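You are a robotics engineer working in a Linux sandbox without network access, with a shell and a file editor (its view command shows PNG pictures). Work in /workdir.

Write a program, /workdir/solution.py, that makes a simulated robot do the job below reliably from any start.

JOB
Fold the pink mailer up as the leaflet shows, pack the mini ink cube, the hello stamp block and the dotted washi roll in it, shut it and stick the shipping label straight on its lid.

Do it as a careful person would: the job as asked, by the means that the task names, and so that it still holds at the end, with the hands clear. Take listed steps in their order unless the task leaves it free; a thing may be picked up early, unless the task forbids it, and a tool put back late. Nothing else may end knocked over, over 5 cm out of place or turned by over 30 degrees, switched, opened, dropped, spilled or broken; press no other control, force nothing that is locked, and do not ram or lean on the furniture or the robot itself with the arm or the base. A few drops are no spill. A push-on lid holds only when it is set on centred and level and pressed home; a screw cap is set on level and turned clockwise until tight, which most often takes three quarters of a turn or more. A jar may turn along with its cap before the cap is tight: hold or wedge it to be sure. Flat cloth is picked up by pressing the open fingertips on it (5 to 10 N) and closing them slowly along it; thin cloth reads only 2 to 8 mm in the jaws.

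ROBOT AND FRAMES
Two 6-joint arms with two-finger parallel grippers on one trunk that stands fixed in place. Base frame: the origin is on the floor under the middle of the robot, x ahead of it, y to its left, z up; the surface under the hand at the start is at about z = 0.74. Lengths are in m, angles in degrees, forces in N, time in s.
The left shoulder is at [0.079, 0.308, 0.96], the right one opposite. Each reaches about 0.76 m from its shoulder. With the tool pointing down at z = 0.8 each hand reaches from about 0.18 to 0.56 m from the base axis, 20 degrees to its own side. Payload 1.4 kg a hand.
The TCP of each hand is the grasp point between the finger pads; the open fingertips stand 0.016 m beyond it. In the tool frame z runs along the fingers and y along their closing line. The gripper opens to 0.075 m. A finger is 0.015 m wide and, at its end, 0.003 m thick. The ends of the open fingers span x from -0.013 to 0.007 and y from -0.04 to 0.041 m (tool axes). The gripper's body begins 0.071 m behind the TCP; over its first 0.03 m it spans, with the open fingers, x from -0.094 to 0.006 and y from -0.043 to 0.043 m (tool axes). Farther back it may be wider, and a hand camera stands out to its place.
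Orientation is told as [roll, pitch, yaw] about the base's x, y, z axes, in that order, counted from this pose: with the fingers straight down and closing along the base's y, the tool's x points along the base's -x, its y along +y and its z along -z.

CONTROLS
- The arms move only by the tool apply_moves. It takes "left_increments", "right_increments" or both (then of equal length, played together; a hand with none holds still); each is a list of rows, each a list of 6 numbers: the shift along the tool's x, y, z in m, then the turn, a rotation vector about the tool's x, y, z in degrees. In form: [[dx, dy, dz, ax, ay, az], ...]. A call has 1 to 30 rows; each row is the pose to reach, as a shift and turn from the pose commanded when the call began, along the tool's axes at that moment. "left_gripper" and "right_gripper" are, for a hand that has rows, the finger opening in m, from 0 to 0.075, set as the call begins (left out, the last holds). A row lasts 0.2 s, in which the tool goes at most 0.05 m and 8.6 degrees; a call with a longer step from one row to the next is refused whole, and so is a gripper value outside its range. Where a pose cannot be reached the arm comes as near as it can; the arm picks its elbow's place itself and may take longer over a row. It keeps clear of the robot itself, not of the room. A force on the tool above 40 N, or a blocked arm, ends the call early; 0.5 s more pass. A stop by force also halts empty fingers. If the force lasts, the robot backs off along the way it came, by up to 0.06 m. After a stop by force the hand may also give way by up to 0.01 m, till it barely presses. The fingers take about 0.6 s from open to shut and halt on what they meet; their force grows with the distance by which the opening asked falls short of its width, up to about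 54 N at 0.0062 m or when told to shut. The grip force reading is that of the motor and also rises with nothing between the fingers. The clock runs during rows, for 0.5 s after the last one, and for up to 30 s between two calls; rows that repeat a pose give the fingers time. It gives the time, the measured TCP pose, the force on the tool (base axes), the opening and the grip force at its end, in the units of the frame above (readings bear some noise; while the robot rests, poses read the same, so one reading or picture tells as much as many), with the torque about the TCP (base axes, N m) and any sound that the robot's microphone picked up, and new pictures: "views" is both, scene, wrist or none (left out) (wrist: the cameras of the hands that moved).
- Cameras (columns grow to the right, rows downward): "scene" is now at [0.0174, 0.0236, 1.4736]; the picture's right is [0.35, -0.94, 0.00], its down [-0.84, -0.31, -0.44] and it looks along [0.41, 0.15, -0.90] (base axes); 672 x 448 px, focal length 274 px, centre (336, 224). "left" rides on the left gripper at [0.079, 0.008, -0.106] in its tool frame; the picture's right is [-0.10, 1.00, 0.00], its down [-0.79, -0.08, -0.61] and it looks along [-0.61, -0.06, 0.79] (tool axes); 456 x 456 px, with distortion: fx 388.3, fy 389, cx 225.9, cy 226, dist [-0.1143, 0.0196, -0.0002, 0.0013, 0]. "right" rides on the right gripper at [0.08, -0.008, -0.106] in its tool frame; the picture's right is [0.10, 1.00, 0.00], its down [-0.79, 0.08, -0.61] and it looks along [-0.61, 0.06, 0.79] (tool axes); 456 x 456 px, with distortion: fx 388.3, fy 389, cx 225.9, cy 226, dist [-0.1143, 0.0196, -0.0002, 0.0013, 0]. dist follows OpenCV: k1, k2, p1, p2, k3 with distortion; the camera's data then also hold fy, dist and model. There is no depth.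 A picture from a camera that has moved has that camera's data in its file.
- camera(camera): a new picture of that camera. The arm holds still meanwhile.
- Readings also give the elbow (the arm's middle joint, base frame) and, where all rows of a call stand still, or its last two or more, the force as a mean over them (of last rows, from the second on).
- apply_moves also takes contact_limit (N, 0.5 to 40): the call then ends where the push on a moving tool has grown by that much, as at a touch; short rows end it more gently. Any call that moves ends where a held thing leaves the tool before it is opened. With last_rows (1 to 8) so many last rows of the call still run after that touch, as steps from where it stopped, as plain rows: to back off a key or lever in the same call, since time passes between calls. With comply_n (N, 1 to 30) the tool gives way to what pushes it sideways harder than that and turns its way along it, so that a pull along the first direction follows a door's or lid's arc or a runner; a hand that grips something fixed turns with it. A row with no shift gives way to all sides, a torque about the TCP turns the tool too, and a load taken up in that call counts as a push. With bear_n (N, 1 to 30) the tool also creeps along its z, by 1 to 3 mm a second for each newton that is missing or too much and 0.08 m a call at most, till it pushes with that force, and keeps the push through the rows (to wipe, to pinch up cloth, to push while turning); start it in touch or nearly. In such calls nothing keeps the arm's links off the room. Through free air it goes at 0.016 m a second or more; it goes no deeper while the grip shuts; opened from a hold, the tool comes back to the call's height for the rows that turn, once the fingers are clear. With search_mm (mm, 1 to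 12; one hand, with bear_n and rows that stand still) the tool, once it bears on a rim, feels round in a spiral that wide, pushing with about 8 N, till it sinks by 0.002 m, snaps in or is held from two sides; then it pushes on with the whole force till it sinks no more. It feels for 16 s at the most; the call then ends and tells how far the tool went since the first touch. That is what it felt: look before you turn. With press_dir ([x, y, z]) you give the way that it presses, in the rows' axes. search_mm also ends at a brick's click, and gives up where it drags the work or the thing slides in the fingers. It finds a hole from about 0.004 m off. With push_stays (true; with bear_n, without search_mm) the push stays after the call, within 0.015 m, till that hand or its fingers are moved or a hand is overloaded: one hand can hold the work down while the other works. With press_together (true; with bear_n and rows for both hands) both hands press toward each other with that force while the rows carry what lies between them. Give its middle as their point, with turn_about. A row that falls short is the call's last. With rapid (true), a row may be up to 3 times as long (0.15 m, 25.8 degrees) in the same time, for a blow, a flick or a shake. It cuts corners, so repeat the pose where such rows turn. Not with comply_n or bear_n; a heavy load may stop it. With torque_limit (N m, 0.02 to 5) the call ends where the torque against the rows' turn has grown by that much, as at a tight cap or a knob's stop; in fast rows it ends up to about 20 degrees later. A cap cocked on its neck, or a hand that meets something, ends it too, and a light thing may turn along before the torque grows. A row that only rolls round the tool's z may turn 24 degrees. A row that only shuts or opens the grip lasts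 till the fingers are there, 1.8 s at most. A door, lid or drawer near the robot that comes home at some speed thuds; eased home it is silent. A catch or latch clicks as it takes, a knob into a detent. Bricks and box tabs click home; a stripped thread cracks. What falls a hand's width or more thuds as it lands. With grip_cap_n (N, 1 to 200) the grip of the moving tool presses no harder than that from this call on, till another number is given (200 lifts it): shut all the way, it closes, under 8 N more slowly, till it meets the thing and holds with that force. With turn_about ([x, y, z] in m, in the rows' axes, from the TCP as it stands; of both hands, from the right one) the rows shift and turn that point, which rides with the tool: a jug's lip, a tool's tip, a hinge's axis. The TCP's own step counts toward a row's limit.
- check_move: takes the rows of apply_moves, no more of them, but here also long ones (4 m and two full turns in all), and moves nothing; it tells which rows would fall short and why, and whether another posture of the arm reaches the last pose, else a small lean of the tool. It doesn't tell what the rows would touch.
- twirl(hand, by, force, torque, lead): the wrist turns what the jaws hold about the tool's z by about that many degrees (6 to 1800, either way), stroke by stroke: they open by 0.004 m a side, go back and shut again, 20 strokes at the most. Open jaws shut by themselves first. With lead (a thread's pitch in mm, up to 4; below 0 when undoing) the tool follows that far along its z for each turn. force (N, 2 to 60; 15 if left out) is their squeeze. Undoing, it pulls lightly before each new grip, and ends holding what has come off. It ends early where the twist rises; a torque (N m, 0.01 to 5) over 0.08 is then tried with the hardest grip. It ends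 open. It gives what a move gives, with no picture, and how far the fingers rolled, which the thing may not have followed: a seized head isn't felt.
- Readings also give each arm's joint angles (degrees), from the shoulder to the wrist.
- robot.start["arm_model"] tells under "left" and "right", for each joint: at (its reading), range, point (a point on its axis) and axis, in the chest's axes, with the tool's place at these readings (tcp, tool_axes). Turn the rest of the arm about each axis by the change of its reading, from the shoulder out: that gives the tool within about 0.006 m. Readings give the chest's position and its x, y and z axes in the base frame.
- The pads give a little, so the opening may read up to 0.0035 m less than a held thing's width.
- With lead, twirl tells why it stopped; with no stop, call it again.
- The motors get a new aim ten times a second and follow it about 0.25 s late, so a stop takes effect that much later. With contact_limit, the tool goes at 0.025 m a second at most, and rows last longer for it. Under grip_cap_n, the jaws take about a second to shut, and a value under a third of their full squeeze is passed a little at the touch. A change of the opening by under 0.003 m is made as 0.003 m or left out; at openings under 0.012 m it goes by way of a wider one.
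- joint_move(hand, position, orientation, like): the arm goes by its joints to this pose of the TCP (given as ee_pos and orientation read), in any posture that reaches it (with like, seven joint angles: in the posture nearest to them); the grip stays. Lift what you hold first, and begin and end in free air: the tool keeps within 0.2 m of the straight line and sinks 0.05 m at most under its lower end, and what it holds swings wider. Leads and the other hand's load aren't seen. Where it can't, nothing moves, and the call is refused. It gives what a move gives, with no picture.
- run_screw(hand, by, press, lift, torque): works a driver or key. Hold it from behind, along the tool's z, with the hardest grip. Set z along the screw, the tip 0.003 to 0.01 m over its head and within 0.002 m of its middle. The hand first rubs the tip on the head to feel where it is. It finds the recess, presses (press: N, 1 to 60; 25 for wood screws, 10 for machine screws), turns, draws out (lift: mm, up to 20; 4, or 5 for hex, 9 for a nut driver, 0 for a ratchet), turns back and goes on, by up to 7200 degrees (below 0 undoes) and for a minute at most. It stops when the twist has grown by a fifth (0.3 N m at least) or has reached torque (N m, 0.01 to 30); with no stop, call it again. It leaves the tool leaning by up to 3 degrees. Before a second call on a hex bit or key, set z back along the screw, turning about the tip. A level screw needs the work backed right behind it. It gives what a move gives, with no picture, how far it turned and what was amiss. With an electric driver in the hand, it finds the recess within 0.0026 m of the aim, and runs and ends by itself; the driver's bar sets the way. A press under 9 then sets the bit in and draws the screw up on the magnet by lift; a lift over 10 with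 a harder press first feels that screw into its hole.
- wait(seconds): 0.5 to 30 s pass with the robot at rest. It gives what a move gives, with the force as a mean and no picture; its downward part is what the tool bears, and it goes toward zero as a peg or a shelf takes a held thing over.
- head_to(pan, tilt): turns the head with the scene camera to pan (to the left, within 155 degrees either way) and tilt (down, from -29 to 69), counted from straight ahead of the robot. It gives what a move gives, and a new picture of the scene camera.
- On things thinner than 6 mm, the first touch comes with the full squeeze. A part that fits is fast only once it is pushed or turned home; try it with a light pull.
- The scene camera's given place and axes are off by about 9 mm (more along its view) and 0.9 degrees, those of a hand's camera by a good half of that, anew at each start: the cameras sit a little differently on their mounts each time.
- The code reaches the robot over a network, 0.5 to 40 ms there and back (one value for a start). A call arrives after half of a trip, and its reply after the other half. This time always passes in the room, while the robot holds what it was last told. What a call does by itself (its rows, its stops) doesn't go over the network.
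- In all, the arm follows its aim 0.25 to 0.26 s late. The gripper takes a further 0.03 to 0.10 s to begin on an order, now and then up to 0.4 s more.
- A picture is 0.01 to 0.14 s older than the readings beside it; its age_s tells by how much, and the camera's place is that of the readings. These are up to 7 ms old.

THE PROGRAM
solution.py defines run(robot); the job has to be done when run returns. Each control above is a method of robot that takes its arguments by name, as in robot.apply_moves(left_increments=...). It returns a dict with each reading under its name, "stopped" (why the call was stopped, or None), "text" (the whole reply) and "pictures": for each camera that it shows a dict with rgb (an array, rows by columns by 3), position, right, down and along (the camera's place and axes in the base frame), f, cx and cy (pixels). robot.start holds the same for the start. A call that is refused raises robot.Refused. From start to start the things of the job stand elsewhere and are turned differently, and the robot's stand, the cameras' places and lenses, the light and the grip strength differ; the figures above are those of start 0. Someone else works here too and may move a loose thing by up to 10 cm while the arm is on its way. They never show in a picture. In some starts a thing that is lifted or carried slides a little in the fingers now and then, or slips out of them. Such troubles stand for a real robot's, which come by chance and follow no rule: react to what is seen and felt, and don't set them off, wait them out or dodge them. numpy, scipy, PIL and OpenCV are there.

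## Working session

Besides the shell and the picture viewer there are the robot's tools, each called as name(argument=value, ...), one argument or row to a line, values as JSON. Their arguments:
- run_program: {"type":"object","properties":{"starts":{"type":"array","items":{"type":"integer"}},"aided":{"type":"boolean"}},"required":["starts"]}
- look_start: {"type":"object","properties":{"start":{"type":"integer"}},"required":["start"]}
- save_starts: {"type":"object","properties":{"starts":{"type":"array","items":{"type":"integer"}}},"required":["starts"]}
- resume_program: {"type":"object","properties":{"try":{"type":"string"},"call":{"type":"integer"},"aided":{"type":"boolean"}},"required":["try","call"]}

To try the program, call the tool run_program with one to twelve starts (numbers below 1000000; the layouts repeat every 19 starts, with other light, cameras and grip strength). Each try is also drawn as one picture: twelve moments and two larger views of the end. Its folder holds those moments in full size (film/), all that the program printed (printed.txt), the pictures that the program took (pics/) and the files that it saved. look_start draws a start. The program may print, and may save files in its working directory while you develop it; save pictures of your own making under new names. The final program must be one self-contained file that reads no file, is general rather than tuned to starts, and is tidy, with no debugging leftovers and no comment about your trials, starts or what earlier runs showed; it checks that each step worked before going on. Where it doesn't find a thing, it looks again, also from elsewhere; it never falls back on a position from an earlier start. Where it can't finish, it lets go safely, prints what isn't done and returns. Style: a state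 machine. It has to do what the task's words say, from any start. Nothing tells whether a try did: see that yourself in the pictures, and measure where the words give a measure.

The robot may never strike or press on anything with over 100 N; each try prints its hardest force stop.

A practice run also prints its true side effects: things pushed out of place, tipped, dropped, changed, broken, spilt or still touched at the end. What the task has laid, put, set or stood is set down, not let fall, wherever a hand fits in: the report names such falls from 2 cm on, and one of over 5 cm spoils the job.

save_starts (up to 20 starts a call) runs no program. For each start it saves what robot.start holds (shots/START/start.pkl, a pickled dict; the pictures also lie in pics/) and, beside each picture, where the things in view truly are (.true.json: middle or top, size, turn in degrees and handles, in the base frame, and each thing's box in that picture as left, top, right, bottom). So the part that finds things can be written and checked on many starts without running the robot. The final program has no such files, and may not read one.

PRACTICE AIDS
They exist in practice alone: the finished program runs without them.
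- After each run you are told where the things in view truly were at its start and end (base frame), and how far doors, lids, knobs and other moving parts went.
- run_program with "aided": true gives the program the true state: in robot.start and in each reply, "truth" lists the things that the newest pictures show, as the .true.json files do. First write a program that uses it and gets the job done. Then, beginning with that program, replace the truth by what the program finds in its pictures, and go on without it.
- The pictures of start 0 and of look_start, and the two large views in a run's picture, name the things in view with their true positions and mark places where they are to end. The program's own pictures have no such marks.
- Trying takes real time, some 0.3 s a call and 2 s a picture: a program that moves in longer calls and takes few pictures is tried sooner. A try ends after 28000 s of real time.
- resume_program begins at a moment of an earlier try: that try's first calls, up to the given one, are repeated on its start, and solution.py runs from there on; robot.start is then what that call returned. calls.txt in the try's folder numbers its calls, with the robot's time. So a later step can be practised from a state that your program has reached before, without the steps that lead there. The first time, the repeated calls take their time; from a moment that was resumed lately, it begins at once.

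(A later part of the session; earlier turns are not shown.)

resume_program(
  try="037_start1",
  call=41,
  aided=true,
)

```text
start 1: the program ran to its end; ended at 99 s after 27 calls; force stops 0; side effects: km box is still touched; picture: runs/041_start1/film.png
truly, at the start (base frame, m): pink mailer middle [0.352, 0.001, 0.75], turned -89.0 degrees; mini ink cube middle [0.571, 0.204, 0.758], turned 100.0 degrees; pink mailer inside top [0.356, 0.001, 0.752], turned -89.0 degrees; hello stamp block middle [0.514, 0.273, 0.758], turned 81.0 degrees; dotted washi roll middle [0.395, 0.386, 0.757], turned 137.0 degrees; shipping label middle [0.446, -0.313, 0.824], turned -89.0 degrees; pink mailer right front ear middle [0.277, -0.102, 0.75], turned to -0.0 degrees (shut 90.0, open 0.0); pink mailer front wall middle [0.274, 0.0, 0.75], turned to 0.0 degrees (shut 90.0, open 0.0); pink mailer right outer wall middle [0.353, -0.109, 0.75], turned to 0.0 degrees (shut 90.0, open 0.0); pink mailer right wall top middle [0.354, -0.139, 0.75], turned to -0.0 degrees (shut 90.0, open 0.0); pink mailer right inner wall middle [0.354, -0.168, 0.75], turned to -0.0 degrees (shut 90.0, open 0.0); pink mailer right back ear middle [0.43, -0.1, 0.75], turned to 0.0 degrees (shut 90.0, open 0.0); pink mailer left front ear middle [0.274, 0.102, 0.75], turned to -0.0 degrees (shut 90.0, open 0.0); pink mailer back wall middle [0.43, 0.002, 0.75], turned to -0.0 degrees (shut 90.0, open 0.0); green project mat middle [0.427, 0.002, 0.744], turned -89.0 degrees; pink mailer left inner wall middle [0.35, 0.17, 0.75], turned to -0.0 degrees (shut 90.0, open 0.0)
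truly, at the end (base frame, m): pink mailer middle [0.352, 0.001, 0.75], turned -89.0 degrees; mini ink cube middle [0.571, 0.204, 0.758], turned 100.0 degrees; pink mailer inside top [0.356, 0.001, 0.752], turned -89.0 degrees; hello stamp block middle [0.514, 0.273, 0.758], turned 81.0 degrees; dotted washi roll middle [0.395, 0.386, 0.757], turned 137.0 degrees; shipping label middle [0.446, -0.313, 0.824], turned -89.0 degrees; pink mailer left lid wing middle [0.506, 0.094, 0.751], turned to 0.9 degrees (shut 90.0, open 0.0); pink mailer right outer wall middle [0.353, -0.109, 0.751], turned to 0.0 degrees (shut 90.0, open 0.0); pink mailer right wall top middle [0.354, -0.138, 0.751], turned to -0.0 degrees (shut 90.0, open 0.0); pink mailer right front ear middle [0.277, -0.102, 0.751], turned to 0.0 degrees (shut 90.0, open 0.0); pink mailer front wall middle [0.274, 0.0, 0.751], turned to 0.0 degrees (shut 90.0, open 0.0); pink mailer right back ear middle [0.43, -0.1, 0.751], turned to 0.0 degrees (shut 90.0, open 0.0); green project mat middle [0.427, 0.002, 0.744], turned -89.0 degrees; pink mailer back wall middle [0.43, 0.002, 0.751], turned to 0.1 degrees (shut 90.0, open 0.0); pink mailer tuck flap middle [0.579, 0.004, 0.751], turned to 0.0 degrees (shut 90.0, open 0.0); pink mailer lid middle [0.506, 0.003, 0.751], turned to -0.1 degrees (shut 90.0, open 0.0)
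truly, parts that move: pink mailer right front ear turns from 90 (shut) to 0 (open) degrees: -0 at the start, -0 to -0 on the way, 0 at the end; pink mailer front wall turns from 90 (shut) to 0 (open) degrees: 0 at the start, 0 to 0 on the way, 0 at the end; pink mailer right outer wall turns from 90 (shut) to 0 (open) degrees: 0 at the start, 0 to 0 on the way, 0 at the end; pink mailer right wall top turns from 90 (shut) to 0 (open) degrees: -0 at the start, -0 to -0 on the way, -0 at the end; pink mailer right inner wall turns from 90 (shut) to 0 (open) degrees: -0 at the start, -0 to -0 on the way, -0 at the end; pink mailer right back ear turns from 90 (shut) to 0 (open) degrees: 0 at the start, 0 to 0 on the way, 0 at the end; pink mailer left front ear turns from 90 (shut) to 0 (open) degrees: -0 at the start, -0 to -0 on the way, -0 at the end; pink mailer back wall turns from 90 (shut) to 0 (open) degrees: -0 at the start, -0 to 11.2 on the way, 0.1 at the end
```

```bash
cd /workdir && cat $(dev/last)/log.txt
```

```text
g40 lean35 tilt5 N4:
[48] top l[164.4  79.2  47.1] e[-1.7  0.3 -6. ] g40.3 T352,1,1 back:11 lid:9 lw:4
[49] held  T352,1,1 back:11 lid:9 lw:4
[50] rest  T352,1,1 lw:1
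g40 lean35 tilt5 N3:
[56] top l[136.2  76.7  58.8] e[-22.   -2.3 -12.1] g39.9 T352,1,1 lw:1
[57] held  T352,1,1 lw:1
[58] rest  T352,1,1 lw:1
g40 lean35 tilt5 N2.5:
[64] top l[114.1  78.8 100.2] e[-14.1  -0.2  -9. ] g39.9 T352,1,1 lw:1
[65] held  T352,1,1 lw:1
[66] rest  T352,1,1 lw:1
Traceback (most recent call last):
  File "solution.py", line 946, in run
    try: main(robot)
         ~~~~^^^^^^^
  File "solution.py", line 966, in main
    g=0; b.move('left',P(0,12,8)); b.grip('left',0); assert ang('back')>10
                                                            ^^^^^^^^^^^^^^
AssertionError
```

```bash
cd /workdir && cp dev/e3.py dev/e_back.py && cat > dev/e3.py <<'EOF'
def padpose(p,az,g,lean,tilt,cam=90):
    s=about(vec(*p),tilt*vec(-sin(az),cos(az),0))@stance(p,az+cam,lean,az+cam)
    k=-np.sign(s[:3,1]@vec(cos(az),sin(az),0))
    return s@frame((-6*(lean>0),k*g/2,0))
def main(robot):
    j=restore(robot); b=j.body; tr=j.tracker; B=tr.box; b.view('scene')
    H=lambda z:B@stance((0,-42,z),-90,35,-90)
    b.move('right',H(3),push=(0,0,-22))
    def P(a,out=0,dz=0): 
        return B@padpose((51.5+R*cos(a)+out*cos(az),Y+out*sin(az),R*sin(a)+dz),az,g,lean,tilt)
    rear=(140,90,19); side=(163,67.4,90); end=(116,115.8,90)
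    for (R,Y,az),g,lean,tilt in((rear,40,35,5),(rear,40,20,5),(rear,-4,35,0),(rear,-4,35,-10),(rear,-4,15,-10),(rear,-4,0,-15),(rear,-4,15,-20),(rear,-4,20,0),(side,-4,25,-8),(side,-4,25,0),(side,40,25,5),(end,-4,10,-5),(end,40,10,5)):
      try:
        N=4.5; F=lambda a,n,t:(-n*cos(az)*cos(a)-t*sin(a),-n*sin(az),t*cos(a)-n*cos(az)*sin(a))
        b.move('left',shifted(b.goal('left'),15*EZ),P(0,8,18),gap=max(g,0)); b.move('left',P(0,7,1),speed=40); b.move('left',P(0,3,0),speed=20,push=F(0,.5,-1))
        b.move('left',P(0,0,0),push=F(0,N,-.7)); b.view('left'); out=f'az{az} R{R} g{g} lean{lean} tilt{tilt}:'
        A=(4,8,12,15,18); b.move('left',*[P(a) for a in A],speed=60,push=[F(a,N,1) for a in A])
        for n in(4.5,4,3.5,3,2.5,2,1.5,1,.5,0,-.5):
            b.move('left',P(18),push=F(18,n,1)); out+=f" {n}:{ang('back'):.0f}"
            if not ang('back')>4: break
        log(out,'rest',ang('back'),ang('lid'),ang('left wing'),tb(truth_now()[0].get('pink mailer')))
      except Trouble as e: log(e)
EOF
python dev/build.py dev/e3.py runs/037_start1/c0041.pkl
```

```text
(no output)
```

resume_program(
  try="037_start1",
  call=41,
  aided=true,
)

```text
start 1: the program ran to its end; ended at 203 s after 155 calls; force stops 0; side effects: km box is still touched; picture: runs/042_start1/film.png
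truly, at the start (base frame, m): pink mailer middle [0.352, 0.001, 0.75], turned -89.0 degrees; mini ink cube middle [0.571, 0.204, 0.758], turned 100.0 degrees; pink mailer inside top [0.356, 0.001, 0.752], turned -89.0 degrees; hello stamp block middle [0.514, 0.273, 0.758], turned 81.0 degrees; dotted washi roll middle [0.395, 0.386, 0.757], turned 137.0 degrees; shipping label middle [0.446, -0.313, 0.824], turned -89.0 degrees; pink mailer right front ear middle [0.277, -0.102, 0.75], turned to -0.0 degrees (shut 90.0, open 0.0); pink mailer front wall middle [0.274, 0.0, 0.75], turned to 0.0 degrees (shut 90.0, open 0.0); pink mailer right outer wall middle [0.353, -0.109, 0.75], turned to 0.0 degrees (shut 90.0, open 0.0); pink mailer right wall top middle [0.354, -0.139, 0.75], turned to -0.0 degrees (shut 90.0, open 0.0); pink mailer right inner wall middle [0.354, -0.168, 0.75], turned to -0.0 degrees (shut 90.0, open 0.0); pink mailer right back ear middle [0.43, -0.1, 0.75], turned to 0.0 degrees (shut 90.0, open 0.0); pink mailer left front ear middle [0.274, 0.102, 0.75], turned to -0.0 degrees (shut 90.0, open 0.0); pink mailer back wall middle [0.43, 0.002, 0.75], turned to -0.0 degrees (shut 90.0, open 0.0); green project mat middle [0.427, 0.002, 0.744], turned -89.0 degrees; pink mailer left inner wall middle [0.35, 0.17, 0.75], turned to -0.0 degrees (shut 90.0, open 0.0)
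truly, at the end (base frame, m): pink mailer middle [0.353, 0.001, 0.75], turned -90.0 degrees; mini ink cube middle [0.571, 0.204, 0.758], turned 100.0 degrees; pink mailer inside top [0.357, 0.001, 0.752], turned -90.0 degrees; hello stamp block middle [0.514, 0.273, 0.758], turned 81.0 degrees; dotted washi roll middle [0.395, 0.386, 0.757], turned 137.0 degrees; shipping label middle [0.446, -0.313, 0.824], turned -89.0 degrees; pink mailer left lid wing middle [0.508, 0.093, 0.751], turned to -0.0 degrees (shut 90.0, open 0.0); pink mailer right outer wall middle [0.353, -0.109, 0.751], turned to 0.1 degrees (shut 90.0, open 0.0); pink mailer right wall top middle [0.353, -0.139, 0.751], turned to -0.0 degrees (shut 90.0, open 0.0); pink mailer right front ear middle [0.276, -0.101, 0.751], turned to 0.0 degrees (shut 90.0, open 0.0); pink mailer right back ear middle [0.429, -0.101, 0.751], turned to 0.0 degrees (shut 90.0, open 0.0); pink mailer front wall middle [0.275, 0.001, 0.751], turned to 0.0 degrees (shut 90.0, open 0.0); green project mat middle [0.427, 0.002, 0.744], turned -89.0 degrees; pink mailer back wall middle [0.431, 0.001, 0.75], turned to 0.0 degrees (shut 90.0, open 0.0); pink mailer lid middle [0.507, 0.002, 0.751], turned to 0.0 degrees (shut 90.0, open 0.0); pink mailer left back ear middle [0.429, 0.104, 0.751], turned to 0.0 degrees (shut 90.0, open 0.0)
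truly, parts that move: pink mailer right front ear turns from 90 (shut) to 0 (open) degrees: -0 at the start, -0 to -0 on the way, 0 at the end; pink mailer front wall turns from 90 (shut) to 0 (open) degrees: 0 at the start, 0 to 0 on the way, 0 at the end; pink mailer right outer wall turns from 90 (shut) to 0 (open) degrees: 0 at the start, 0 to 0.1 on the way, 0.1 at the end; pink mailer right wall top turns from 90 (shut) to 0 (open) degrees: -0 at the start, -0 to -0 on the way, -0 at the end; pink mailer right inner wall turns from 90 (shut) to 0 (open) degrees: -0 at the start, -0 to -0 on the way, -0 at the end; pink mailer right back ear turns from 90 (shut) to 0 (open) degrees: 0 at the start, 0 to 0 on the way, 0 at the end; pink mailer left front ear turns from 90 (shut) to 0 (open) degrees: -0 at the start, -0 to -0 on the way, -0 at the end; pink mailer back wall turns from 90 (shut) to 0 (open) degrees: -0 at the start, -0 to 11.1 on the way, 0 at the end
```

```bash
cd /workdir && cat $(dev/last)/log.txt
```

```text
az19 R140 g40 lean35 tilt5: 4.5:10 4:10 3.5:10 3:10 2.5:10 2:10 1.5:10 1:10 0.5:0 rest 0.1 -0.2 0.9 T352,1,1
az19 R140 g40 lean20 tilt5: 4.5:10 4:10 3.5:10 3:10 2.5:10 2:10 1.5:10 1:10 0.5:11 0:0 rest 0.1 -0.1 0.9 T352,1,1
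az19 R140 g-4 lean35 tilt0: 4.5:10 4:10 3.5:10 3:10 2.5:11 2:11 1.5:11 1:11 0.5:0 rest 0.1 -0.2 0.9 T352,1,1
az19 R140 g-4 lean35 tilt-10: 4.5:10 4:10 3.5:10 3:10 2.5:10 2:10 1.5:0 rest 0.1 -0.2 0.6 T352,1,1
az19 R140 g-4 lean15 tilt-10: 4.5:10 4:10 3.5:10 3:10 2.5:0 rest 0.1 -0.2 0.5 T352,1,1
az19 R140 g-4 lean0 tilt-15: 4.5:10 4:10 3.5:10 3:10 2.5:10 2:10 1.5:10 1:0 rest 0.1 -0.1 0.8 T352,1,1
az19 R140 g-4 lean15 tilt-20: 4.5:10 4:10 3.5:10 3:10 2.5:10 2:10 1.5:0 rest 0.1 -0.2 0.4 T352,1,1
az19 R140 g-4 lean20 tilt0: 4.5:9 4:10 3.5:10 3:10 2.5:10 2:10 1.5:0 rest 0.1 -0.2 1.0 T352,1,1
az90 R163 g-4 lean25 tilt-8: 4.5:-0 rest -0.0 0.4 1.0 T352,1,1
az90 R163 g-4 lean25 tilt0: 4.5:-0 rest -0.0 0.4 1.0 T352,1,0
az90 R163 g40 lean25 tilt5: 4.5:10 4:11 3.5:11 3:11 2.5:11 2:11 1.5:0 rest 0.1 -0.1 1.0 T352,1,0
az90 R116 g-4 lean10 tilt-5: 4.5:0 rest 0.1 -0.1 0.4 T353,1,0
az90 R116 g40 lean10 tilt5: 4.5:7 4:7 3.5:0 rest 0.0 0.0 -0.0 T353,1,0
```

```bash
cd /workdir && python - <<'EOF'
s=open('dev/e_back.py').read()
a=s.index("    def P(a,out"); c=s.index("    def Q(")
s=s[:a]+'''    b.move('right',b.goal('right'),push=(0,0,-22))
    def P(a,out=0,dz=0): 
        return B@padpose((51.5+163*cos(a),67.4+out,163*sin(a)+dz),90,60,max(25,a),6)
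    F=lambda a,n,t:(-t*sin(a),-n,t*cos(a))
    for N in(5.5,6.5,5):
        b.move('left',P(0,8,18),gap=60); b.move('left',P(0,7,1),speed=40); b.move('left',P(0,3,0),speed=20,push=F(0,.5,-1))
        b.move('left',P(0,0,0),push=F(0,N,-.7)); b.view('left'); log(f'N{N}:')
        A=list(range(4,49,4))
        b.move('left',*[P(a) for a in A],speed=60,push=[F(a,N,1) for a in A]); st(j,'top',['left']); b.note(j.robot.wait(seconds=1.5)); st(j,'held',[])
        A=list(range(44,19,-4)); b.move('left',*[P(a) for a in A],P(20,10),speed=60,push=[F(a,N*(a-20)/28,0) for a in A]); st(j,'rest',[])
        if ang('back')>8: break
    b.move('left',P(20,20,40),gap=0)
'''+s[c:]
s=s.replace("b.move('left',shifted(E(10),vec(8,0,0))); b.move('left',*[E(a) for a in range(10,101,10)]);","b.move('left',shifted(E(10),vec(8,0,70)),shifted(E(10),vec(8,0,0))); b.move('left',E(10),push=(-3,-.5,0)); A=range(15,101,5); b.move('left',*[E(a) for a in A],speed=65,push=[(-np.interp(a,(30,60),(3,1)),0,0) for a in A]);")
open('dev/e_back.py','w').write(s)
EOF
python dev/build.py dev/e_back.py runs/037_start1/c0041.pkl
```

```text
(no output)
```

resume_program(
  try="037_start1",
  call=41,
  aided=true,
)

```text
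start 1: the program ran to its end; ended at 125 s after 41 calls; force stops 0; side effects: km box right inner is still touched; picture: runs/043_start1/film.png
truly, at the start (base frame, m): pink mailer middle [0.352, 0.001, 0.75], turned -89.0 degrees; mini ink cube middle [0.571, 0.204, 0.758], turned 100.0 degrees; pink mailer inside top [0.356, 0.001, 0.752], turned -89.0 degrees; hello stamp block middle [0.514, 0.273, 0.758], turned 81.0 degrees; dotted washi roll middle [0.395, 0.386, 0.757], turned 137.0 degrees; shipping label middle [0.446, -0.313, 0.824], turned -89.0 degrees; pink mailer right front ear middle [0.277, -0.102, 0.75], turned to -0.0 degrees (shut 90.0, open 0.0); pink mailer front wall middle [0.274, 0.0, 0.75], turned to 0.0 degrees (shut 90.0, open 0.0); pink mailer right outer wall middle [0.353, -0.109, 0.75], turned to 0.0 degrees (shut 90.0, open 0.0); pink mailer right wall top middle [0.354, -0.139, 0.75], turned to -0.0 degrees (shut 90.0, open 0.0); pink mailer right inner wall middle [0.354, -0.168, 0.75], turned to -0.0 degrees (shut 90.0, open 0.0); pink mailer right back ear middle [0.43, -0.1, 0.75], turned to 0.0 degrees (shut 90.0, open 0.0); pink mailer left front ear middle [0.274, 0.102, 0.75], turned to -0.0 degrees (shut 90.0, open 0.0); pink mailer back wall middle [0.43, 0.002, 0.75], turned to -0.0 degrees (shut 90.0, open 0.0); green project mat middle [0.427, 0.002, 0.744], turned -89.0 degrees; pink mailer left inner wall middle [0.35, 0.17, 0.75], turned to -0.0 degrees (shut 90.0, open 0.0)
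truly, at the end (base frame, m): pink mailer middle [0.349, 0.002, 0.75], turned -87.0 degrees; mini ink cube middle [0.571, 0.204, 0.758], turned 100.0 degrees; pink mailer inside top [0.353, 0.002, 0.752], turned -87.0 degrees; dotted washi roll middle [0.395, 0.386, 0.757], turned 137.0 degrees; shipping label middle [0.446, -0.313, 0.824], turned -89.0 degrees; pink mailer right inner wall middle [0.357, -0.167, 0.75], turned to 0.3 degrees (shut 90.0, open 0.0); pink mailer right wall top middle [0.355, -0.138, 0.75], turned to -0.2 degrees (shut 90.0, open 0.0); pink mailer right outer wall middle [0.354, -0.108, 0.75], turned to -0.0 degrees (shut 90.0, open 0.0); green project mat middle [0.427, 0.002, 0.744], turned -89.0 degrees; pink mailer back wall middle [0.397, 0.004, 0.777], turned to 98.4 degrees (shut 90.0, open 0.0); pink mailer left back ear middle [0.408, 0.101, 0.778], turned to -43.6 degrees (shut 90.0, open 0.0); pink mailer right front ear middle [0.277, -0.104, 0.751], turned to 0.0 degrees (shut 90.0, open 0.0); pink mailer right back ear middle [0.416, -0.091, 0.778], turned to -43.6 degrees (shut 90.0, open 0.0); pink mailer lid middle [0.384, 0.003, 0.852], turned to 1.1 degrees (shut 90.0, open 0.0); pink mailer left lid wing middle [0.379, 0.094, 0.853], turned to 3.7 degrees (shut 90.0, open 0.0); pink mailer right lid wing middle [0.388, -0.088, 0.853], turned to 1.0 degrees (shut 90.0, open 0.0)
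truly, parts that move: pink mailer right front ear turns from 90 (shut) to 0 (open) degrees: -0 at the start, -0 to -0 on the way, 0 at the end; pink mailer front wall turns from 90 (shut) to 0 (open) degrees: 0 at the start, 0 to 0 on the way, 0 at the end; pink mailer right outer wall turns from 90 (shut) to 0 (open) degrees: 0 at the start, 0 to 0 on the way, -0 at the end; pink mailer right wall top turns from 90 (shut) to 0 (open) degrees: -0 at the start, -0.2 to -0 on the way, -0.2 at the end; pink mailer right inner wall turns from 90 (shut) to 0 (open) degrees: -0 at the start, -0 to 0.3 on the way, 0.3 at the end; pink mailer right back ear turns from 90 (shut) to 0 (open) degrees: 0 at the start, -78.8 to 0 on the way, -43.6 at the end; pink mailer left front ear turns from 90 (shut) to 0 (open) degrees: -0 at the start, -0 to -0 on the way, -0 at the end; pink mailer back wall turns from 90 (shut) to 0 (open) degrees: -0 at the start, -0 to 162.9 on the way, 98.4 at the end
```

```bash
cd /workdir && cat $(dev/last)/log.txt
```

```text
N5.5:
[49] top l[163.7  34.  127.4] e[-0.9 -4.1 -1.3] g60.5 T352,1,0 back:40 lid:12
[50] held  T352,1,0 back:40 lid:12
[51] rest  T353,1,0 back:14
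[55] 100 l[ 63.1  85.5 121.6] e[31.5  7.6 -2.3] g0.0 T350,2,2 back:81 lid:3 flap:-14 lw:16
[56] rest  T350,2,2 back:37 lid:1 flap:-1 lw:4
[60] look lrs box [350.    2.    1.9] T350,2,2 agr 0.59/246 front=-1(0) back=37(37) lid=1(1) flap=-1(-1) lw=4(4)
== checkpoint 63 back45 t=100.9
[65] 138 l[-28.5  74.4  92.1] e[ 6.1 -1.5  4. ] g0.0 T349,2,3 front:2 back:129 lid:8 flap:-1 lw:5 rw:1
[66] slid l[19.3 36.6 43.8] e[-1.8  2.3  8.8] g0.0 T349,2,3 back:130 lid:1 lbe:-1 lw:4 rbe:-1 rw:1
[67] f6 [5.7, -0.7, 6.7] l[13.2 37.  38.5] e[-5.8  2.7  5.7] g0.0 T349,2,3 back:138 lid:1 lbe:-3 lw:4 rbe:-3 rw:1
[68] f10 [5.9, -1.4, 10.9] l[10.7 37.7 36.4] e[-5.8  3.3  6.5] g0.0 T349,2,3 back:141 lid:1 lbe:-7 lw:4 rbe:-7 rw:1
[69] f14 [2.4, 0.4, 14.0] l[ 9.1 38.2 34.3] e[-5.4  3.8  7.7] g0.0 T349,2,3 back:143 lid:1 lbe:-12 lw:4 rbe:-12 rw:1
[70] f18 [3.1, 3.0, 22.1] l[ 5.5 39.5 30.2] e[-7.   5.2  6.9] g0.0 T349,2,3 back:146 lid:1 lbe:-18 lw:4 rbe:-18 rw:1
[71] f22 [2.6, 1.7, 26.2] l[ 3.9 40.8 26.5] e[-7.6  6.4  5.3] g0.0 T349,2,3 back:148 lid:1 lbe:-24 lw:4 rbe:-24 rw:1
[72] 8s l[-1.5 40.5 16. ] e[-13.1   6.2  -5.2] g0.0 T349,2,3 back:163 lid:1 lbe:-79 lw:4 rbe:-79 rw:1
[76] look lrs box [348.6   1.9   2.4] T349,2,3 agr 0.57/262 front=-1 back=162(163) lid=1(1) flap=-1 lbe=-78(-79) lw=4(4) ro=-1(0) rbe=-79(-79) rw=1(1)
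[77] 140 l[16.3 35.9 31.2] e[-5.4  1.6 -2.7] g0.0 T349,2,3 back:147 lid:1 lbe:-44 lw:4 rbe:-44 rw:1
[78] off l[103.7  34.   31.3] e[-0.6  0.3 -0.4] g0.0 T349,2,3 front:2 back:98 lid:1 lbe:-44 lw:4 rbe:-44 rw:1
[82] look lrs box [349.2   1.8   2.4] T349,2,3 agr 0.70/444 front=1(2) back=98(98) lid=0(1) flap=-2 lo=-1 lbe=-44(-44) lw=4(4) ro=-1(-0) rbe=-44(-44) rw=1(1)
== checkpoint 82 back t=124.9
```

```bash
cd /workdir && cat > dev/opt.py <<'EOF'
from plan import *
from scipy.spatial import ConvexHull
import itertools,functools
@functools.lru_cache(None)
def planes(hand,gap):
    P=[np.unique(ConvexHull(l).equations.round(5),axis=0) for l in hand_lumps(hand,np.eye(4),gap)]
    return np.vstack(P).astype(np.float32),np.cumsum([0]+[len(p) for p in P[:-1]])
def skin(lumps,step=12):
    out=[]
    for l in lumps:
        for s in ConvexHull(l).simplices:
            a,b,c=l[s]; n=int(max(norm(a-b),norm(b-c),norm(a-c))/step)+1
            out+=[a+(b-a)*i/n+(c-a)*k/n for i in range(n+1) for k in range(n+1-i)]
    out=np.array(out); return out[np.unique((out/(step/2)).round(),axis=0,return_index=True)[1]]
@functools.lru_cache(None)
def hskin(hand,gap): return skin(hand_lumps(hand,np.eye(4),gap),16)
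def hdist(hand,pose,gap,pts):
    P,ix=planes(hand,gap); q=place(inverse(pose),pts).astype(np.float32)
    return np.maximum.reduceat(q@P[:,:3].T+P[:,3],ix,axis=1).min(axis=1),q
def drums(hand,ch):
    p=ch.points; o=SIDE[hand]*ch.axes[4]; kn=p[2]+60*turn(-(90-FOREARM_BEND)*ch.axes[2])@ch.ways[2]
    return [(p[4]+30*o,p[4]+102*o,33),(p[3]+10*o,p[4]+10*o,42),(p[3]-45*ch.axes[3],p[3]+45*ch.axes[3],36),(kn,p[3],40)]
def ddist(D,pts):
    best=1e9
    for a,b,r in D:
        u=unit(b-a); t=(pts-a)@u; best=min(best,np.maximum(np.maximum(-t,t-norm(b-a)),norm(pts-a-np.outer(t,u))-r).min())
    return best
def grid(n,step=9):
    o=PANELS[n].outline; g=np.array(list(itertools.product(np.arange(o[:,0].min()+3,o[:,0].max(),step),np.arange(o[:,1].min()+3,o[:,1].max(),step))))
    g=np.vstack([g[PANELS[n].covers(g)],RIMS[n][::2,:2],o]); return np.c_[g,np.full(len(g),CARD/2)]
GRID={n:grid(n) for n in PANELS}
def cloud(angles,skip=()):
    p=np.vstack([place(P,GRID[n]) for n,P in folded(np.eye(4),angles).items() if abbr(n) not in skip]); return np.vstack([p[p[:,2]>4],[(0,0,-500)]])
def platepts(B): return place(inverse(B),[(x,y,z) for x,z in((152,85),(152,115),(152,146),(120,146),(80,146)) for y in range(-400,401,12)])
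BOXES=[boxat(335,0,0),boxat(365,0,0)]
def scores(hand,pose,gap,card,other=None,boxes=BOXES,free=14):
    d,q=hdist(hand,pose,gap,card); far=q[:,2]<-free
    S={'card':d[far].min()-1.35 if far.any() else 99}
    sk=hskin(hand,gap); sk=sk[sk[:,2]<-40]; S['mat']=place(pose,sk)[:,2].min()-3; S['room']=S['plate']=S['hh']=99
    for k,B in enumerate(boxes):
        qq,room=solve_arm(hand,B@pose); S['room']=min(S['room'],room)
        if room<0: break
        D=[(*place(inverse(B),[a,b]),r) for a,b,r in drums(hand,Chain(hand,qq))]; pp=platepts(B)
        S['card']=min(S['card'],ddist(D,card)); S['plate']=min(S['plate'],hdist(hand,pose,gap,pp)[0].min(),ddist(D,pp))
        if other is not None: S['hh']=min(S['hh'],hdist(hand,pose,gap,other[k])[0].min(),ddist(D,other[k]))
    return S
def otherpts(hand,pose,gap,boxes=BOXES): return [place(inverse(B),skin(arm_lumps(hand,Chain(hand,solve_arm(hand,B@pose)[0]),gap)[:-2],25)) for B in boxes]
def worth(S): return min(S['card'],S['mat']+4,S['room']+2,S['plate']-8,S['hh']-10)
def fmt(S): return ' '.join(f'{k} {v:.0f}' for k,v in S.items() if v<35)
def search(hand,cases,gap=0,other=None,n=4,cams=range(15,256,15),leans=range(0,66,10),boxes=BOXES,tows=range(0,360,20),free=14):
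    """cases: (tip,card cloud); one orientation for all"""
    s=SIDE[hand]; R=[]
    for c in cams:
        for l in leans:
            for t in (tows if l else [0]):
                w=99
                for tip,card in cases:
                    pose=stance(tip,s*c,l,s*t)
                    if solve_arm(hand,boxes[0]@pose)[1]<0 or place(pose,hskin(hand,gap))[:,2].min()<-6: w=-99; break
                    S=scores(hand,pose,gap,card,other,boxes,free)
                    if worth(S)<w: w,Sw=worth(S),S
                    if w<-5: break
                if w>-5: R.append((w,c,l,t,Sw))
    R.sort(key=lambda r:-r[0]); seen=[]
    for w,c,l,t,S in R:
        if all(abs(c-c0)>20 for c0 in seen) and len(seen)<n: seen.append(c); print(f'   {w:.0f} cam {s*c} lean {l} tow {s*t}:',fmt(S))
EOF
cat > tmp/p1.py <<'EOF'
import sys; sys.path.insert(0,'/workdir/dev')
from opt import *
H=stance((-8,-42,3),-90,35,-90); O=otherpts('right',H,36)
print(fmt(scores('right',H,36,cloud(A(back=88,front=90,rbe=-44)))))
def tip(e,r=36,z=18): return place(folded(np.eye(4),A(back=90,lbe=e))['left back ear'],(51.5+z,80+r,-4))
for E in((-55,-20,0,20),(30,60),(70,100,130,155)):
    print(E); search('left',[(tip(e),cloud(A(back=90,lbe=e),('lbe',))) for e in E],0,O)
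EOF
time python tmp/p1.py
```

```text
card -18 mat 34
(-55, -20, 0, 20)
   20 cam 150 lean 60 tow 80: card 31 mat 16 room 28
   19 cam 180 lean 50 tow 80: card 19 mat 20
   17 cam 225 lean 50 tow 120: card 17 mat 14
   15 cam 255 lean 40 tow 120: card 15 mat 12 room 24
(30, 60)
   22 cam 210 lean 50 tow 120: card 22 mat 31 room 28
   22 cam 180 lean 60 tow 120: card 23 mat 18 room 24
   19 cam 240 lean 50 tow 180: card 33 mat 33 room 19 plate 27
   19 cam 75 lean 50 tow 120: card 19 mat 34 room 21
(70, 100, 130, 155)
   13 cam 240 lean 50 tow 180: card 16 mat 33 room 21 plate 30 hh 23
   10 cam 60 lean 50 tow 120: card 10 mat 33 room 24 plate 34 hh 24
   8 cam 30 lean 40 tow 140: card 30 mat 27 room 6 plate 24
   6 cam 90 lean 50 tow 120: card 6 mat 25 room 28 hh 21
real	0m17.797s
user	0m16.608s
sys	0m1.304s
```

```bash
cd /workdir && cat > tmp/p1.py <<'EOF'
import sys; sys.path.insert(0,'/workdir/dev')
from opt import *
C=cloud(A(back=91,front=90,rbe=-44))
print('floor holder'); 
for p in((-10,-50,3),(-20,-60,3)): search('right',[(vec(*p),cloud(A(back=95,front=90,rbe=-44)))],0,otherpts('left',stance((30,48,18),240,50,180),0),n=4)
print('wall pinch')
OL=otherpts('left',stance((-22,66,45),180,20,180),40)
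for y in(-35,-50,-65):
  for z in(8,25):
    for lean in(35,48):
        print(y,z,lean,fmt(scores('right',stance((-51.5,y,z),-90,lean,-90),0,cloud(A(back=91,rbe=-44)),OL)))
H=otherpts('right',stance((-51.5,-50,8),-90,45,-90),0)
for p,g in(((-22,150,60),50),((-22,105,63),50),((-22,70,45),36),((-22,80,22),8)):
    for l in(15,20,25,30): print(p,l,fmt(scores('left',stance(p,180,l,180),g,cloud(A(back=91,front=90)),H)))
for a in(0,30,60,90):
    p=place(folded(np.eye(4),A(front=a,lfe=90))['left front ear'],(-80,108,1.35))-8*EZ
    for l in(-8,0,10,20): print('handle',a,l,fmt(scores('left',stance(p,180,l,180),0,cloud(A(back=91,front=a)),H)))
EOF
python tmp/p1.py
```

```text
floor holder
   4 cam -255 lean 20 tow -100: card 4 mat 24 room 12 hh 15
   2 cam -60 lean 50 tow -80: card 2 mat 3 room 30
   1 cam -90 lean 30 tow -120: card 3 mat 34 hh 11
   1 cam -180 lean 30 tow -160: card 1 mat 35 plate 14 hh 21
   9 cam -75 lean 40 tow -80: card 9 mat 26
   8 cam -255 lean 30 tow -80: card 8 mat 10 room 19
   3 cam -225 lean 30 tow -100: card 3 mat 18
   1 cam -105 lean 40 tow -100: card 1 mat 25
wall pinch
-35 8 35 card 4 hh 8
-35 8 48 card 16 mat 10 room 30 hh 32
-35 25 35 card 13 hh 5
-35 25 48 card 21 mat 27 room 31 hh 32
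-50 8 35 card 7 hh 20
-50 8 48 card 22 mat 10 room 29
-50 25 35 card 12 hh 13
-50 25 48 card 28 mat 27 room 29
-65 8 35 card 11 room 35 hh 26
-65 8 48 card 30 mat 10 room 27
-65 25 35 card 15 hh 20
-65 25 48 mat 27 room 28
(-22, 150, 60) 15 card 4
(-22, 150, 60) 20 card 12 plate 26
(-22, 150, 60) 25 card 20 plate 14
(-22, 150, 60) 30 card 23 room 32 plate 10
(-22, 105, 63) 15 card -1
(-22, 105, 63) 20 card 5 plate 27
(-22, 105, 63) 25 card 11 plate 15
(-22, 105, 63) 30 card 19 plate 8
(-22, 70, 45) 15 card -2 plate 33
(-22, 70, 45) 20 card 5 plate 21
(-22, 70, 45) 25 card 12 plate 15
(-22, 70, 45) 30 card 13 plate 9
(-22, 80, 22) 15 card -5 plate 28
(-22, 80, 22) 20 card 5 plate 24
(-22, 80, 22) 25 card 4 plate 11
(-22, 80, 22) 30 card 1 plate 12
handle 0 -8 card -27 plate 23
handle 0 0 card -11 plate 7
handle 0 10 card 17 plate -4
handle 0 20 plate -3
handle 30 -8 card -27
handle 30 0 card -19 plate 25
handle 30 10 card 7 plate 3
handle 30 20 card 34 plate -5
handle 60 -8 card -12
handle 60 0 card -19
handle 60 10 card -1 plate 24
handle 60 20 card 19 plate 9
handle 90 -8 card -20
handle 90 0 card -16
handle 90 10 card -15
handle 90 20 card 6 plate 22
```

```bash
cd /workdir && for r in 032 034 036; do echo == $r; grep -v -e look -e "  call" runs/${r}_start1/log.txt | cut -c1-170; done; tail -12 runs/036_start1/solution.py | cut -c1-240
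```

```text
== 032
[169] over l[-24.1  78.2  63.1] e[-2.   0.4 -1.5] g49.7 r[-49.5 -35.1  25.9] e[ 2.  -0.1  0.9] g55.6 T354,2,0 front:74 back:2 lo:81 lt:79 li:11 lfe:90 rfe:-9
[171] pinch l[-23.9  78.   63. ] e[-1.8  0.2 -1.6] g49.7 r[-51.6 -35.7  24.7] e[-0.1 -0.7 -0.3] g2.4 T354,2,0 z1 t0 front:91 lo:80 lt:80 li:10 lfe:90 rfe:-9
[177] i25 g50 F0.3 l[-23.7  76.4  52. ] e[-1.7  3.8 -2.2] g49.7 T354,1,0 front:91 back:2 lo:82 lt:93 li:14 lfe:90 rfe:-9
[179] i40 g46 F0.1 l[-23.5  75.6  47.5] e[-1.5  2.3  4.3] g45.8 T354,1,0 front:91 back:2 lo:82 lt:86 li:28 lfe:89 rfe:-9
[181] i52 g36 F0.2 l[-23.   73.2  33.7] e[-1.  -0.2 -1.1] g35.7 T354,1,0 front:91 lo:88 lt:99 li:37 lfe:89 rfe:-9
[183] i62 g28 F0.4 l[-22.8  72.3  30.3] e[-0.8 -3.3  1.5] g28.0 T354,1,0 front:91 lo:89 lt:99 li:45 lfe:89 rfe:-9
[185] i74 g21 F0.4 l[-22.4  74.5  26.9] e[-0.4 -3.4  1.1] g21.0 T354,1,0 front:91 lo:90 lt:100 li:58 lfe:90 rfe:-9
[187] i84 g16 F13.6 l[-21.7  76.   27.2] e[ 0.3 -4.6  2.9] g17.1 T354,1,0 front:91 lo:90 lt:86 li:78 lfe:90 rfe:-9
[189] i90 g12 F25.8 l[-21.8  76.7  27.6] e[ 0.2 -5.2  3.8] g14.7 T354,1,0 front:90 lo:90 lt:76 li:91 lfe:91 rfe:-9
[191] i90 g9 F4.9 l[-21.8  79.4  27. ] e[ 0.2 -1.   3.2] g9.5 T354,1,0 front:90 lo:90 lt:74 li:106 lfe:90 rfe:-9
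[193] i90 g0 F59.1 l[-21.7  79.2  27.1] e[ 0.3 -1.2  3.3] g8.8 T354,1,0 front:90 lo:90 lt:74 li:106 lfe:90 rfe:-9
== checkpoint 196 squeezed t=252.2
[199] open l[-22.4  81.7  25. ] e[-0.2  0.5  1.2] g29.7 T354,1,0 front:90 lo:90 lt:77 li:102 lfe:90 rfe:-9
[200] off  T354,1,0 front:90 lo:90 lt:78 li:101 lfe:90 rfe:-9
== checkpoint 206 side t=258.3
== 034
90 0 10 held 90.7 rest 78.7 78.6
90 10 10 held 90.7 rest 78.7 78.6
90 30 10 held 90.7 rest 78.7 78.6
105 10 10 held 90.7 rest 78.7 78.6
105 10 60 held 90.7 rest 78.7 78.6
105 10 3 held 90.7 rest 78.6 78.6
== 036
pinch [76.5, 80.8, 79.3, 10.3, 89.5] [-24.1  78.2  63. ] 49.7 0.2 T353,2,0
34 [76.5, 87.3, 66.7, 68.8, 88.6] [-23.5  74.9  38.4] 33.9 0.6 T353,2,0
26 [76.6, 88.2, 65.5, 77.2, 89.6] [-23.6  72.9  36. ] 26.200000000000003 0.7 T353,2,0
== checkpoint 175 26 t=238.7
18 [76.8, 89.0, 56.9, 103.1, 89.2] [-22.9  76.3  33. ] 17.8 3.0 T353,2,0 z1 t0
78 [77.2, 89.0, 57.9, 104.0, 89.2] [-22.6  76.3  30. ] 17.8 2.8 T353,2,0
80 [79.6, 88.9, 65.6, 98.7, 89.2] [-22.2  76.4  27.3] 17.8 0.7 T353,2,0
82 [81.8, 88.8, 68.0, 97.0, 89.2] [-22.1  76.6  26.4] 17.8 0.4 T353,2,0
84 [84.1, 88.8, 70.7, 96.3, 89.2] [-22.5  76.9  23.7] 17.5 0.4 T353,2,0
86 [85.9, 88.7, 70.6, 96.1, 89.3] [-22.2  76.7  23.6] 17.8 0.8 T353,2,0 z1 t0
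88 [88.4, 88.7, 70.5, 96.0, 89.3] [-21.6  76.8  23.4] 17.8 0.6 T353,2,0
90 [90.1, 88.7, 70.5, 95.9, 89.4] [-21.4  76.8  23.4] 17.8 0.8 T353,2,0
93 [91.7, 88.8, 70.4, 96.0, 89.4] [-21.1  76.8  23.3] 17.8 0.9 T354,2,0
def main(robot):
    j=restore(robot); b=j.body; tr=j.tracker; B=tr.box
    H=lambda z,a=90:B@about(vec(-51.5,0,1.35),(a-90)*EY)@stance((-51.5,-35,z),-90,35,-90)
    def P(g,z): return B@stance((-22,84.6-g/2,z),180)
    def s(tag): log(tag,[ang(n) for n in('front','left outer','left top','left inner','left front ear')],(inverse(B)@b.pose('left'))[:3,3],b.gap('left'),b.reply["left_grasp_force"],tb(truth_now()[0].get('pink mailer')))
    b.view('scene')
    b.move('right',shifted(b.goal('right'),75*EZ),H(75,76),H(25,76)); b.settle('right'); b.grip('right',0); b.move('right',H(25,76),push=(0,0,-8)); s('pinch')
    b.move('left',B@stance((-22,75,55),180),push=(0,1,-3)); b.move('left',B@stance((-22,75,45),180),push=(0,1,-3),gap=44); b.move('left',B@stance((-22,74,38),180),push=(0,1,-3),gap=34); s('34')
    b.move('left',P(26,33),push=(0,.5,-3),gap=26); s('26'); checkpoint(j,'26')
    b.move('left',P(18,30),push=(0,.5,-3),gap=18); s('18')
    for a in(78,80,82,84,86,88,90,93):
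        b.move('right',H(25,a),push=(3,0,-10)); b.move('left',P(18,28),push=(0,.5,-3)); s(a)
```

```bash
cd /workdir && cat > dev/strokes.py <<'EOF'
MIRROR=np.diag([1.,-1,1,1])
def St(tip,cam,*leans,at=(0,0,0)):
    R=turn((cam+180)*EZ)@DOWN
    for l,t in leans: R=turn(l*vec(-sin(t),cos(t),0))@R
    return frame(tip,R)@frame(-vec(*at))
class W:
    def __init__(s,j,h): s.j,s.h,s.b=j,h,j.body
    def w(s,p): return s.j.tracker.box@(p if s.h=='left' else MIRROR@p@MIRROR)
    def local(s,p): p=inverse(s.j.tracker.box)@p; return p if s.h=='left' else MIRROR@p@MIRROR
    def here(s): return s.local(s.b.goal(s.h))
    def go(s,*P,push=(0,0,0),**k): s.b.move(s.h,*[s.w(p) for p in P],push=(np.array(push,float)*(1,SIDE[s.h],1))@s.j.tracker.box[:3,:3].T,**k)
    def path(s,P,F,speed=60,**k):
        Q=[];R=[];last=s.here(); f0=(s.b.arms[s.h].push@s.j.tracker.box[:3,:3])*(1,SIDE[s.h],1)
        for p,f in zip(P,F):
            q=in_steps({0:[last,p]},speed*ROW_TIME,6)[0]; Q+=q; R+=[f0+(vec(*f)-f0)*(i+1)/len(q) for i in range(len(q))]; last,f0=p,vec(*f)
        s.go(*Q,push=R,speed=speed*1.5,**k)
    def by(s,*d,**k): s.go(shifted(s.here(),vec(*d)),**k)
    def swing(s,p,gap=0): s.b.swing({s.h:s.w(p)},{s.h:gap})
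    def st(s,tag): st(s.j,tag,[s.h])
    def wait(s,t): s.b.note(s.j.robot.wait(seconds=t))
def on(panel,p,**a): return place(folded(np.eye(4),{k.replace('_',' '):v for k,v in a.items()})[panel],p)
def hold_floor(h,f=14):
    H=lambda z:St((-20,60,z),75,(40,80),at=(6,0,0))
    h.swing(H(75)); h.go(H(6),speed=80); h.go(H(3),push=(0,0,-f))
def back_ear(h,e0):
    def E(e):
        p=on('left back ear',(51.5+18,80+36,-3-4*np.interp(e,(90,150),(0,1))),back=90,left_back_ear=e)
        return St(p,np.interp(e,(0,70),(220,240)),(50,np.interp(e,(10,80),(118,180))))
    h.swing(shifted(E(e0-20),vec(0,50,30))); h.go(E(e0-20))
    h.go(*[E(e) for e in np.linspace(e0-10,90,14)]); h.st('ear90')
    h.go(*[E(e) for e in range(100,161,10)],push=(1,-.5,0)); h.st('ear160'); h.wait(8)
    h.go(*[E(e) for e in range(150,59,-10)]); h.st('off'); h.by(0,50,50)
def flat_ear(h):
    def P(a,r=47,dz=0,tilt=-2): return St((-72,80+r*cos(a),r*sin(a)+dz),180,(tilt,90),at=(0,-1.8,0))
    F=lambda a,n,t=.5:(0,-n*cos(a)-t*sin(a),t*cos(a)-n*sin(a))
    h.swing(P(0,55,30))
    for N in(4.5,6):
        h.go(P(0,55,10)); h.go(P(0,54,1),speed=40); h.go(P(0,50),speed=20,push=(0,-.5,-1)); h.go(P(0),push=(0,-N,-.7)); h.b.view(h.h)
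        A=range(10,71,10); h.path([P(a) for a in A],[F(a,np.interp(a,(30,70),(N,2))) for a in A],speed=42); h.st('ear70')
        h.go(P(60,60),P(30,62)); h.st('rest')
        if ang('left front ear')>10: break
    h.go(P(5,52,tilt=15),P(5,42,tilt=15),P(25,34,tilt=15),*[P(a,32,tilt=10) for a in range(45,151,15)],push=(0,-.5,0)); h.st('ear150'); h.wait(8)
    h.go(*[P(a,32,tilt=10) for a in range(135,59,-15)]); h.st('off'); h.by(0,5,35)
def handle(h,o):
    def P(a,dz=0): return St(on('left front ear',(-80,108,1.35),front=a,left_front_ear=90)+dz*EZ,180,(np.interp(a,(0,90),(6,22)),180),at=(0,0,-7))
    h.go(P(0,35),gap=34); h.go(P(0)); h.b.settle(h.h); h.b.grip(h.h,0,grip_cap_n=10); h.st('pinched %s'%h.b.reply[h.h+'_grasp_force'])
    A=range(10,91,10); h.path([P(a) for a in A],[(3*sin(a+45),0,3*cos(a+45)) for a in A],speed=40); h.st('90')
    h.go(P(90),push=(2,0,-5)); h.st('90+'); 
    H=lambda z:St((-51.5,55,z),90,(45,90),at=(6,0,0))
    o.by(0,0,65); o.go(H(68),gap=34); o.go(H(14)); o.b.settle(o.h); o.b.grip(o.h,0,grip_cap_n=30); o.go(H(14),push=(0,0,-12)); o.st('pinch')
    h.go(P(90)); h.go(P(90),gap=24); h.by(0,0,50); h.st('free')
U=lambda a:vec(cos(a),sin(a))
def S(o,t,i,r): return vec(83.2,1.35)+53.1*U(o)+6.9*U(o+t)+r*U(o+t+i)+1.8*U(o+t+i-90)
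def SP(p,g=50,l=-2):
    lean=np.interp(p[0],(120,165),(22,0))
    return St((-28,*p),180,(lean,180),(l,90),at=(6,-g/2-1,0))
def side_up(h,R=31):
    P=SP; s=h.h
    def T(o,t,i,r,l):
        a=o+t+i; fl=101-l
        return P(S(o,t,i,r) if a>fl else S(o,t,i,52)-(52-r)*U(fl),l=l)
    def Fm(o,t,i,r,mo,mt):
        p=S(o,t,i,r); a=p-vec(83.2,1.35); c=a-53.1*U(o); return vec(0,*np.linalg.solve([[-a[1],a[0]],[-c[1],c[0]]],[mo,mt]))
    def F(a,n,t=1): return vec(0,*(t*U(a+90)-n*U(a)))
    def seat(N): h.go(P((202,4)),P((200,1)),speed=50); h.go(P((196,.5)),speed=20,push=(0,-.5,-1)); h.go(P((195,.5)),push=(0,-N,-1))
    def C(a,r=57): return P(vec(138,.3)+r*U(a))
    h.swing(P((204,70)),50); h.go(P((204,10))); h.b.view('scene')
    for k in range(3):
        seat(4); h.go(C(13),speed=20,push=(0,-4,0)); h.go(*[C(13,58)]*5,C(13,64),push=[(0,-f,0) for f in(2,1.3,.8,.4,0,0)])
        seat(5); A=range(5,76,5)
        h.path([C(a) for a in A],[F(min(a,42),np.interp(a,(30,60,75),(6,4,2.5)),.5) for a in A]); h.st('curl')
        h.go(P((175,45)),P((202,40))); h.st('rest')
        if ang(s+' top')>10: break
    h.go(P((200,12),l=10))
    for Q in(((0,30,5),(0,38,8),(3,42,10),(10,48,11),(20,50,11),(30,50,11),(40,52,11)),((50,54,12),(60,58,12),(70,62,13),(78,66,13),(84,72,13))):
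        h.path([T(*q,R,np.interp(q[0],(40,80),(10,0))) for q in Q],[Fm(*q,R if sum(q)>91 else 52,80,65) for q in Q],speed=45); h.st(str(Q[-1]))
def side_down(h,R=31):
    for t,i,g in((75,25,50),(80,40,46),(85,52,36),(90,62,28),(90,74,21),(90,84,16),(90,90,12),(90,90,8)):
        h.go(SP(S(89,t,i,R),max(g,9)),push=(0,.5,-3),gap=g); h.st(f'i{i} g{g} F{h.b.reply[h.h+"_grasp_force"]}')
    h.go(h.here()); h.go(h.here(),gap=30); h.st('open'); h.by(0,0,60); h.st('off')
EOF
sed -i "s#+open(sys.argv\[1\]).read()#+(open('/workdir/dev/strokes.py').read() if 'W(j' in open(sys.argv[1]).read() else '')+open(sys.argv[1]).read()#" dev/build.py
cat > dev/e3.py <<'EOF'
def main(robot):
    j=restore(robot); b=j.body; L=W(j,'left'); R=W(j,'right'); b.view('scene')
    L.by(0,130,0); L.by(0,0,60); R.by(0,0,70); hold_floor(R); sync(j,'scene','right')
    back_ear(L,-44); sync(j,'scene','left'); checkpoint(j,'back ear'); b.view('scene')
    flat_ear(L); sync(j,'scene','left'); checkpoint(j,'flat ear'); b.view('scene')
    handle(L,R); sync(j,'scene','left','right'); checkpoint(j,'front')
    L.by(0,60,0); side_up(L); sync(j,'left','right','scene'); checkpoint(j,'up')
    side_down(L); sync(j,'left','right','scene'); checkpoint(j,'side')
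EOF
python dev/build.py dev/e3.py runs/043_start1/c0082.pkl
```

```text
(no output)
```

resume_program(
  try="043_start1",
  call=82,
  aided=true,
)

```text
start 1: the program ran to its end; ended at 247 s after 96 calls; force stops 0; side effects: km box front is still touched; picture: runs/044_start1/film.png
truly, at the start (base frame, m): pink mailer middle [0.352, 0.001, 0.75], turned -89.0 degrees; mini ink cube middle [0.571, 0.204, 0.758], turned 100.0 degrees; pink mailer inside top [0.356, 0.001, 0.752], turned -89.0 degrees; hello stamp block middle [0.514, 0.273, 0.758], turned 81.0 degrees; dotted washi roll middle [0.395, 0.386, 0.757], turned 137.0 degrees; shipping label middle [0.446, -0.313, 0.824], turned -89.0 degrees; pink mailer right front ear middle [0.277, -0.102, 0.75], turned to -0.0 degrees (shut 90.0, open 0.0); pink mailer front wall middle [0.274, 0.0, 0.75], turned to 0.0 degrees (shut 90.0, open 0.0); pink mailer right outer wall middle [0.353, -0.109, 0.75], turned to 0.0 degrees (shut 90.0, open 0.0); pink mailer right wall top middle [0.354, -0.139, 0.75], turned to -0.0 degrees (shut 90.0, open 0.0); pink mailer right inner wall middle [0.354, -0.168, 0.75], turned to -0.0 degrees (shut 90.0, open 0.0); pink mailer right back ear middle [0.43, -0.1, 0.75], turned to 0.0 degrees (shut 90.0, open 0.0); pink mailer left front ear middle [0.274, 0.102, 0.75], turned to -0.0 degrees (shut 90.0, open 0.0); pink mailer back wall middle [0.43, 0.002, 0.75], turned to -0.0 degrees (shut 90.0, open 0.0); green project mat middle [0.427, 0.002, 0.744], turned -89.0 degrees; pink mailer left inner wall middle [0.35, 0.17, 0.75], turned to -0.0 degrees (shut 90.0, open 0.0)
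truly, at the end (base frame, m): pink mailer middle [0.357, 0.013, 0.75], turned -90.0 degrees; mini ink cube middle [0.572, 0.205, 0.758], turned 100.0 degrees; pink mailer inside top [0.361, 0.013, 0.752], turned -90.0 degrees; hello stamp block middle [0.514, 0.273, 0.758], turned 81.0 degrees; dotted washi roll middle [0.395, 0.386, 0.757], turned 137.0 degrees; shipping label middle [0.446, -0.313, 0.824], turned -89.0 degrees; pink mailer right front ear middle [0.281, -0.09, 0.751], turned to 1.3 degrees (shut 90.0, open 0.0); pink mailer left inner wall middle [0.357, 0.113, 0.811], turned to 3.0 degrees (shut 90.0, open 0.0); pink mailer right outer wall middle [0.357, -0.097, 0.751], turned to 0.9 degrees (shut 90.0, open 0.0); pink mailer left wall top middle [0.357, 0.132, 0.789], turned to 87.1 degrees (shut 90.0, open 0.0); pink mailer front wall middle [0.279, 0.013, 0.75], turned to -0.0 degrees (shut 90.0, open 0.0); pink mailer left outer wall middle [0.357, 0.116, 0.769], turned to 43.1 degrees (shut 90.0, open 0.0); pink mailer right wall top middle [0.357, -0.127, 0.751], turned to -0.2 degrees (shut 90.0, open 0.0); pink mailer left front ear middle [0.28, 0.092, 0.773], turned to 90.3 degrees (shut 90.0, open 0.0); pink mailer left lid wing middle [0.425, 0.104, 0.853], turned to 3.7 degrees (shut 90.0, open 0.0); pink mailer right inner wall middle [0.357, -0.156, 0.752], turned to 0.2 degrees (shut 90.0, open 0.0)
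truly, parts that move: pink mailer right front ear turns from 90 (shut) to 0 (open) degrees: -0 at the start, -0 to 1.3 on the way, 1.3 at the end; pink mailer front wall turns from 90 (shut) to 0 (open) degrees: 0 at the start, -0.3 to 0.4 on the way, -0 at the end; pink mailer right outer wall turns from 90 (shut) to 0 (open) degrees: 0 at the start, 0 to 2.1 on the way, 0.9 at the end; pink mailer right wall top turns from 90 (shut) to 0 (open) degrees: -0 at the start, -0.2 to -0 on the way, -0.2 at the end; pink mailer right inner wall turns from 90 (shut) to 0 (open) degrees: -0 at the start, -0 to 0.3 on the way, 0.2 at the end; pink mailer right back ear turns from 90 (shut) to 0 (open) degrees: 0 at the start, -78.8 to 0 on the way, -34.3 at the end; pink mailer left front ear turns from 90 (shut) to 0 (open) degrees: -0 at the start, -0 to 152.5 on the way, 90.3 at the end; pink mailer back wall turns from 90 (shut) to 0 (open) degrees: -0 at the start, -0 to 162.9 on the way, 79.9 at the end
```

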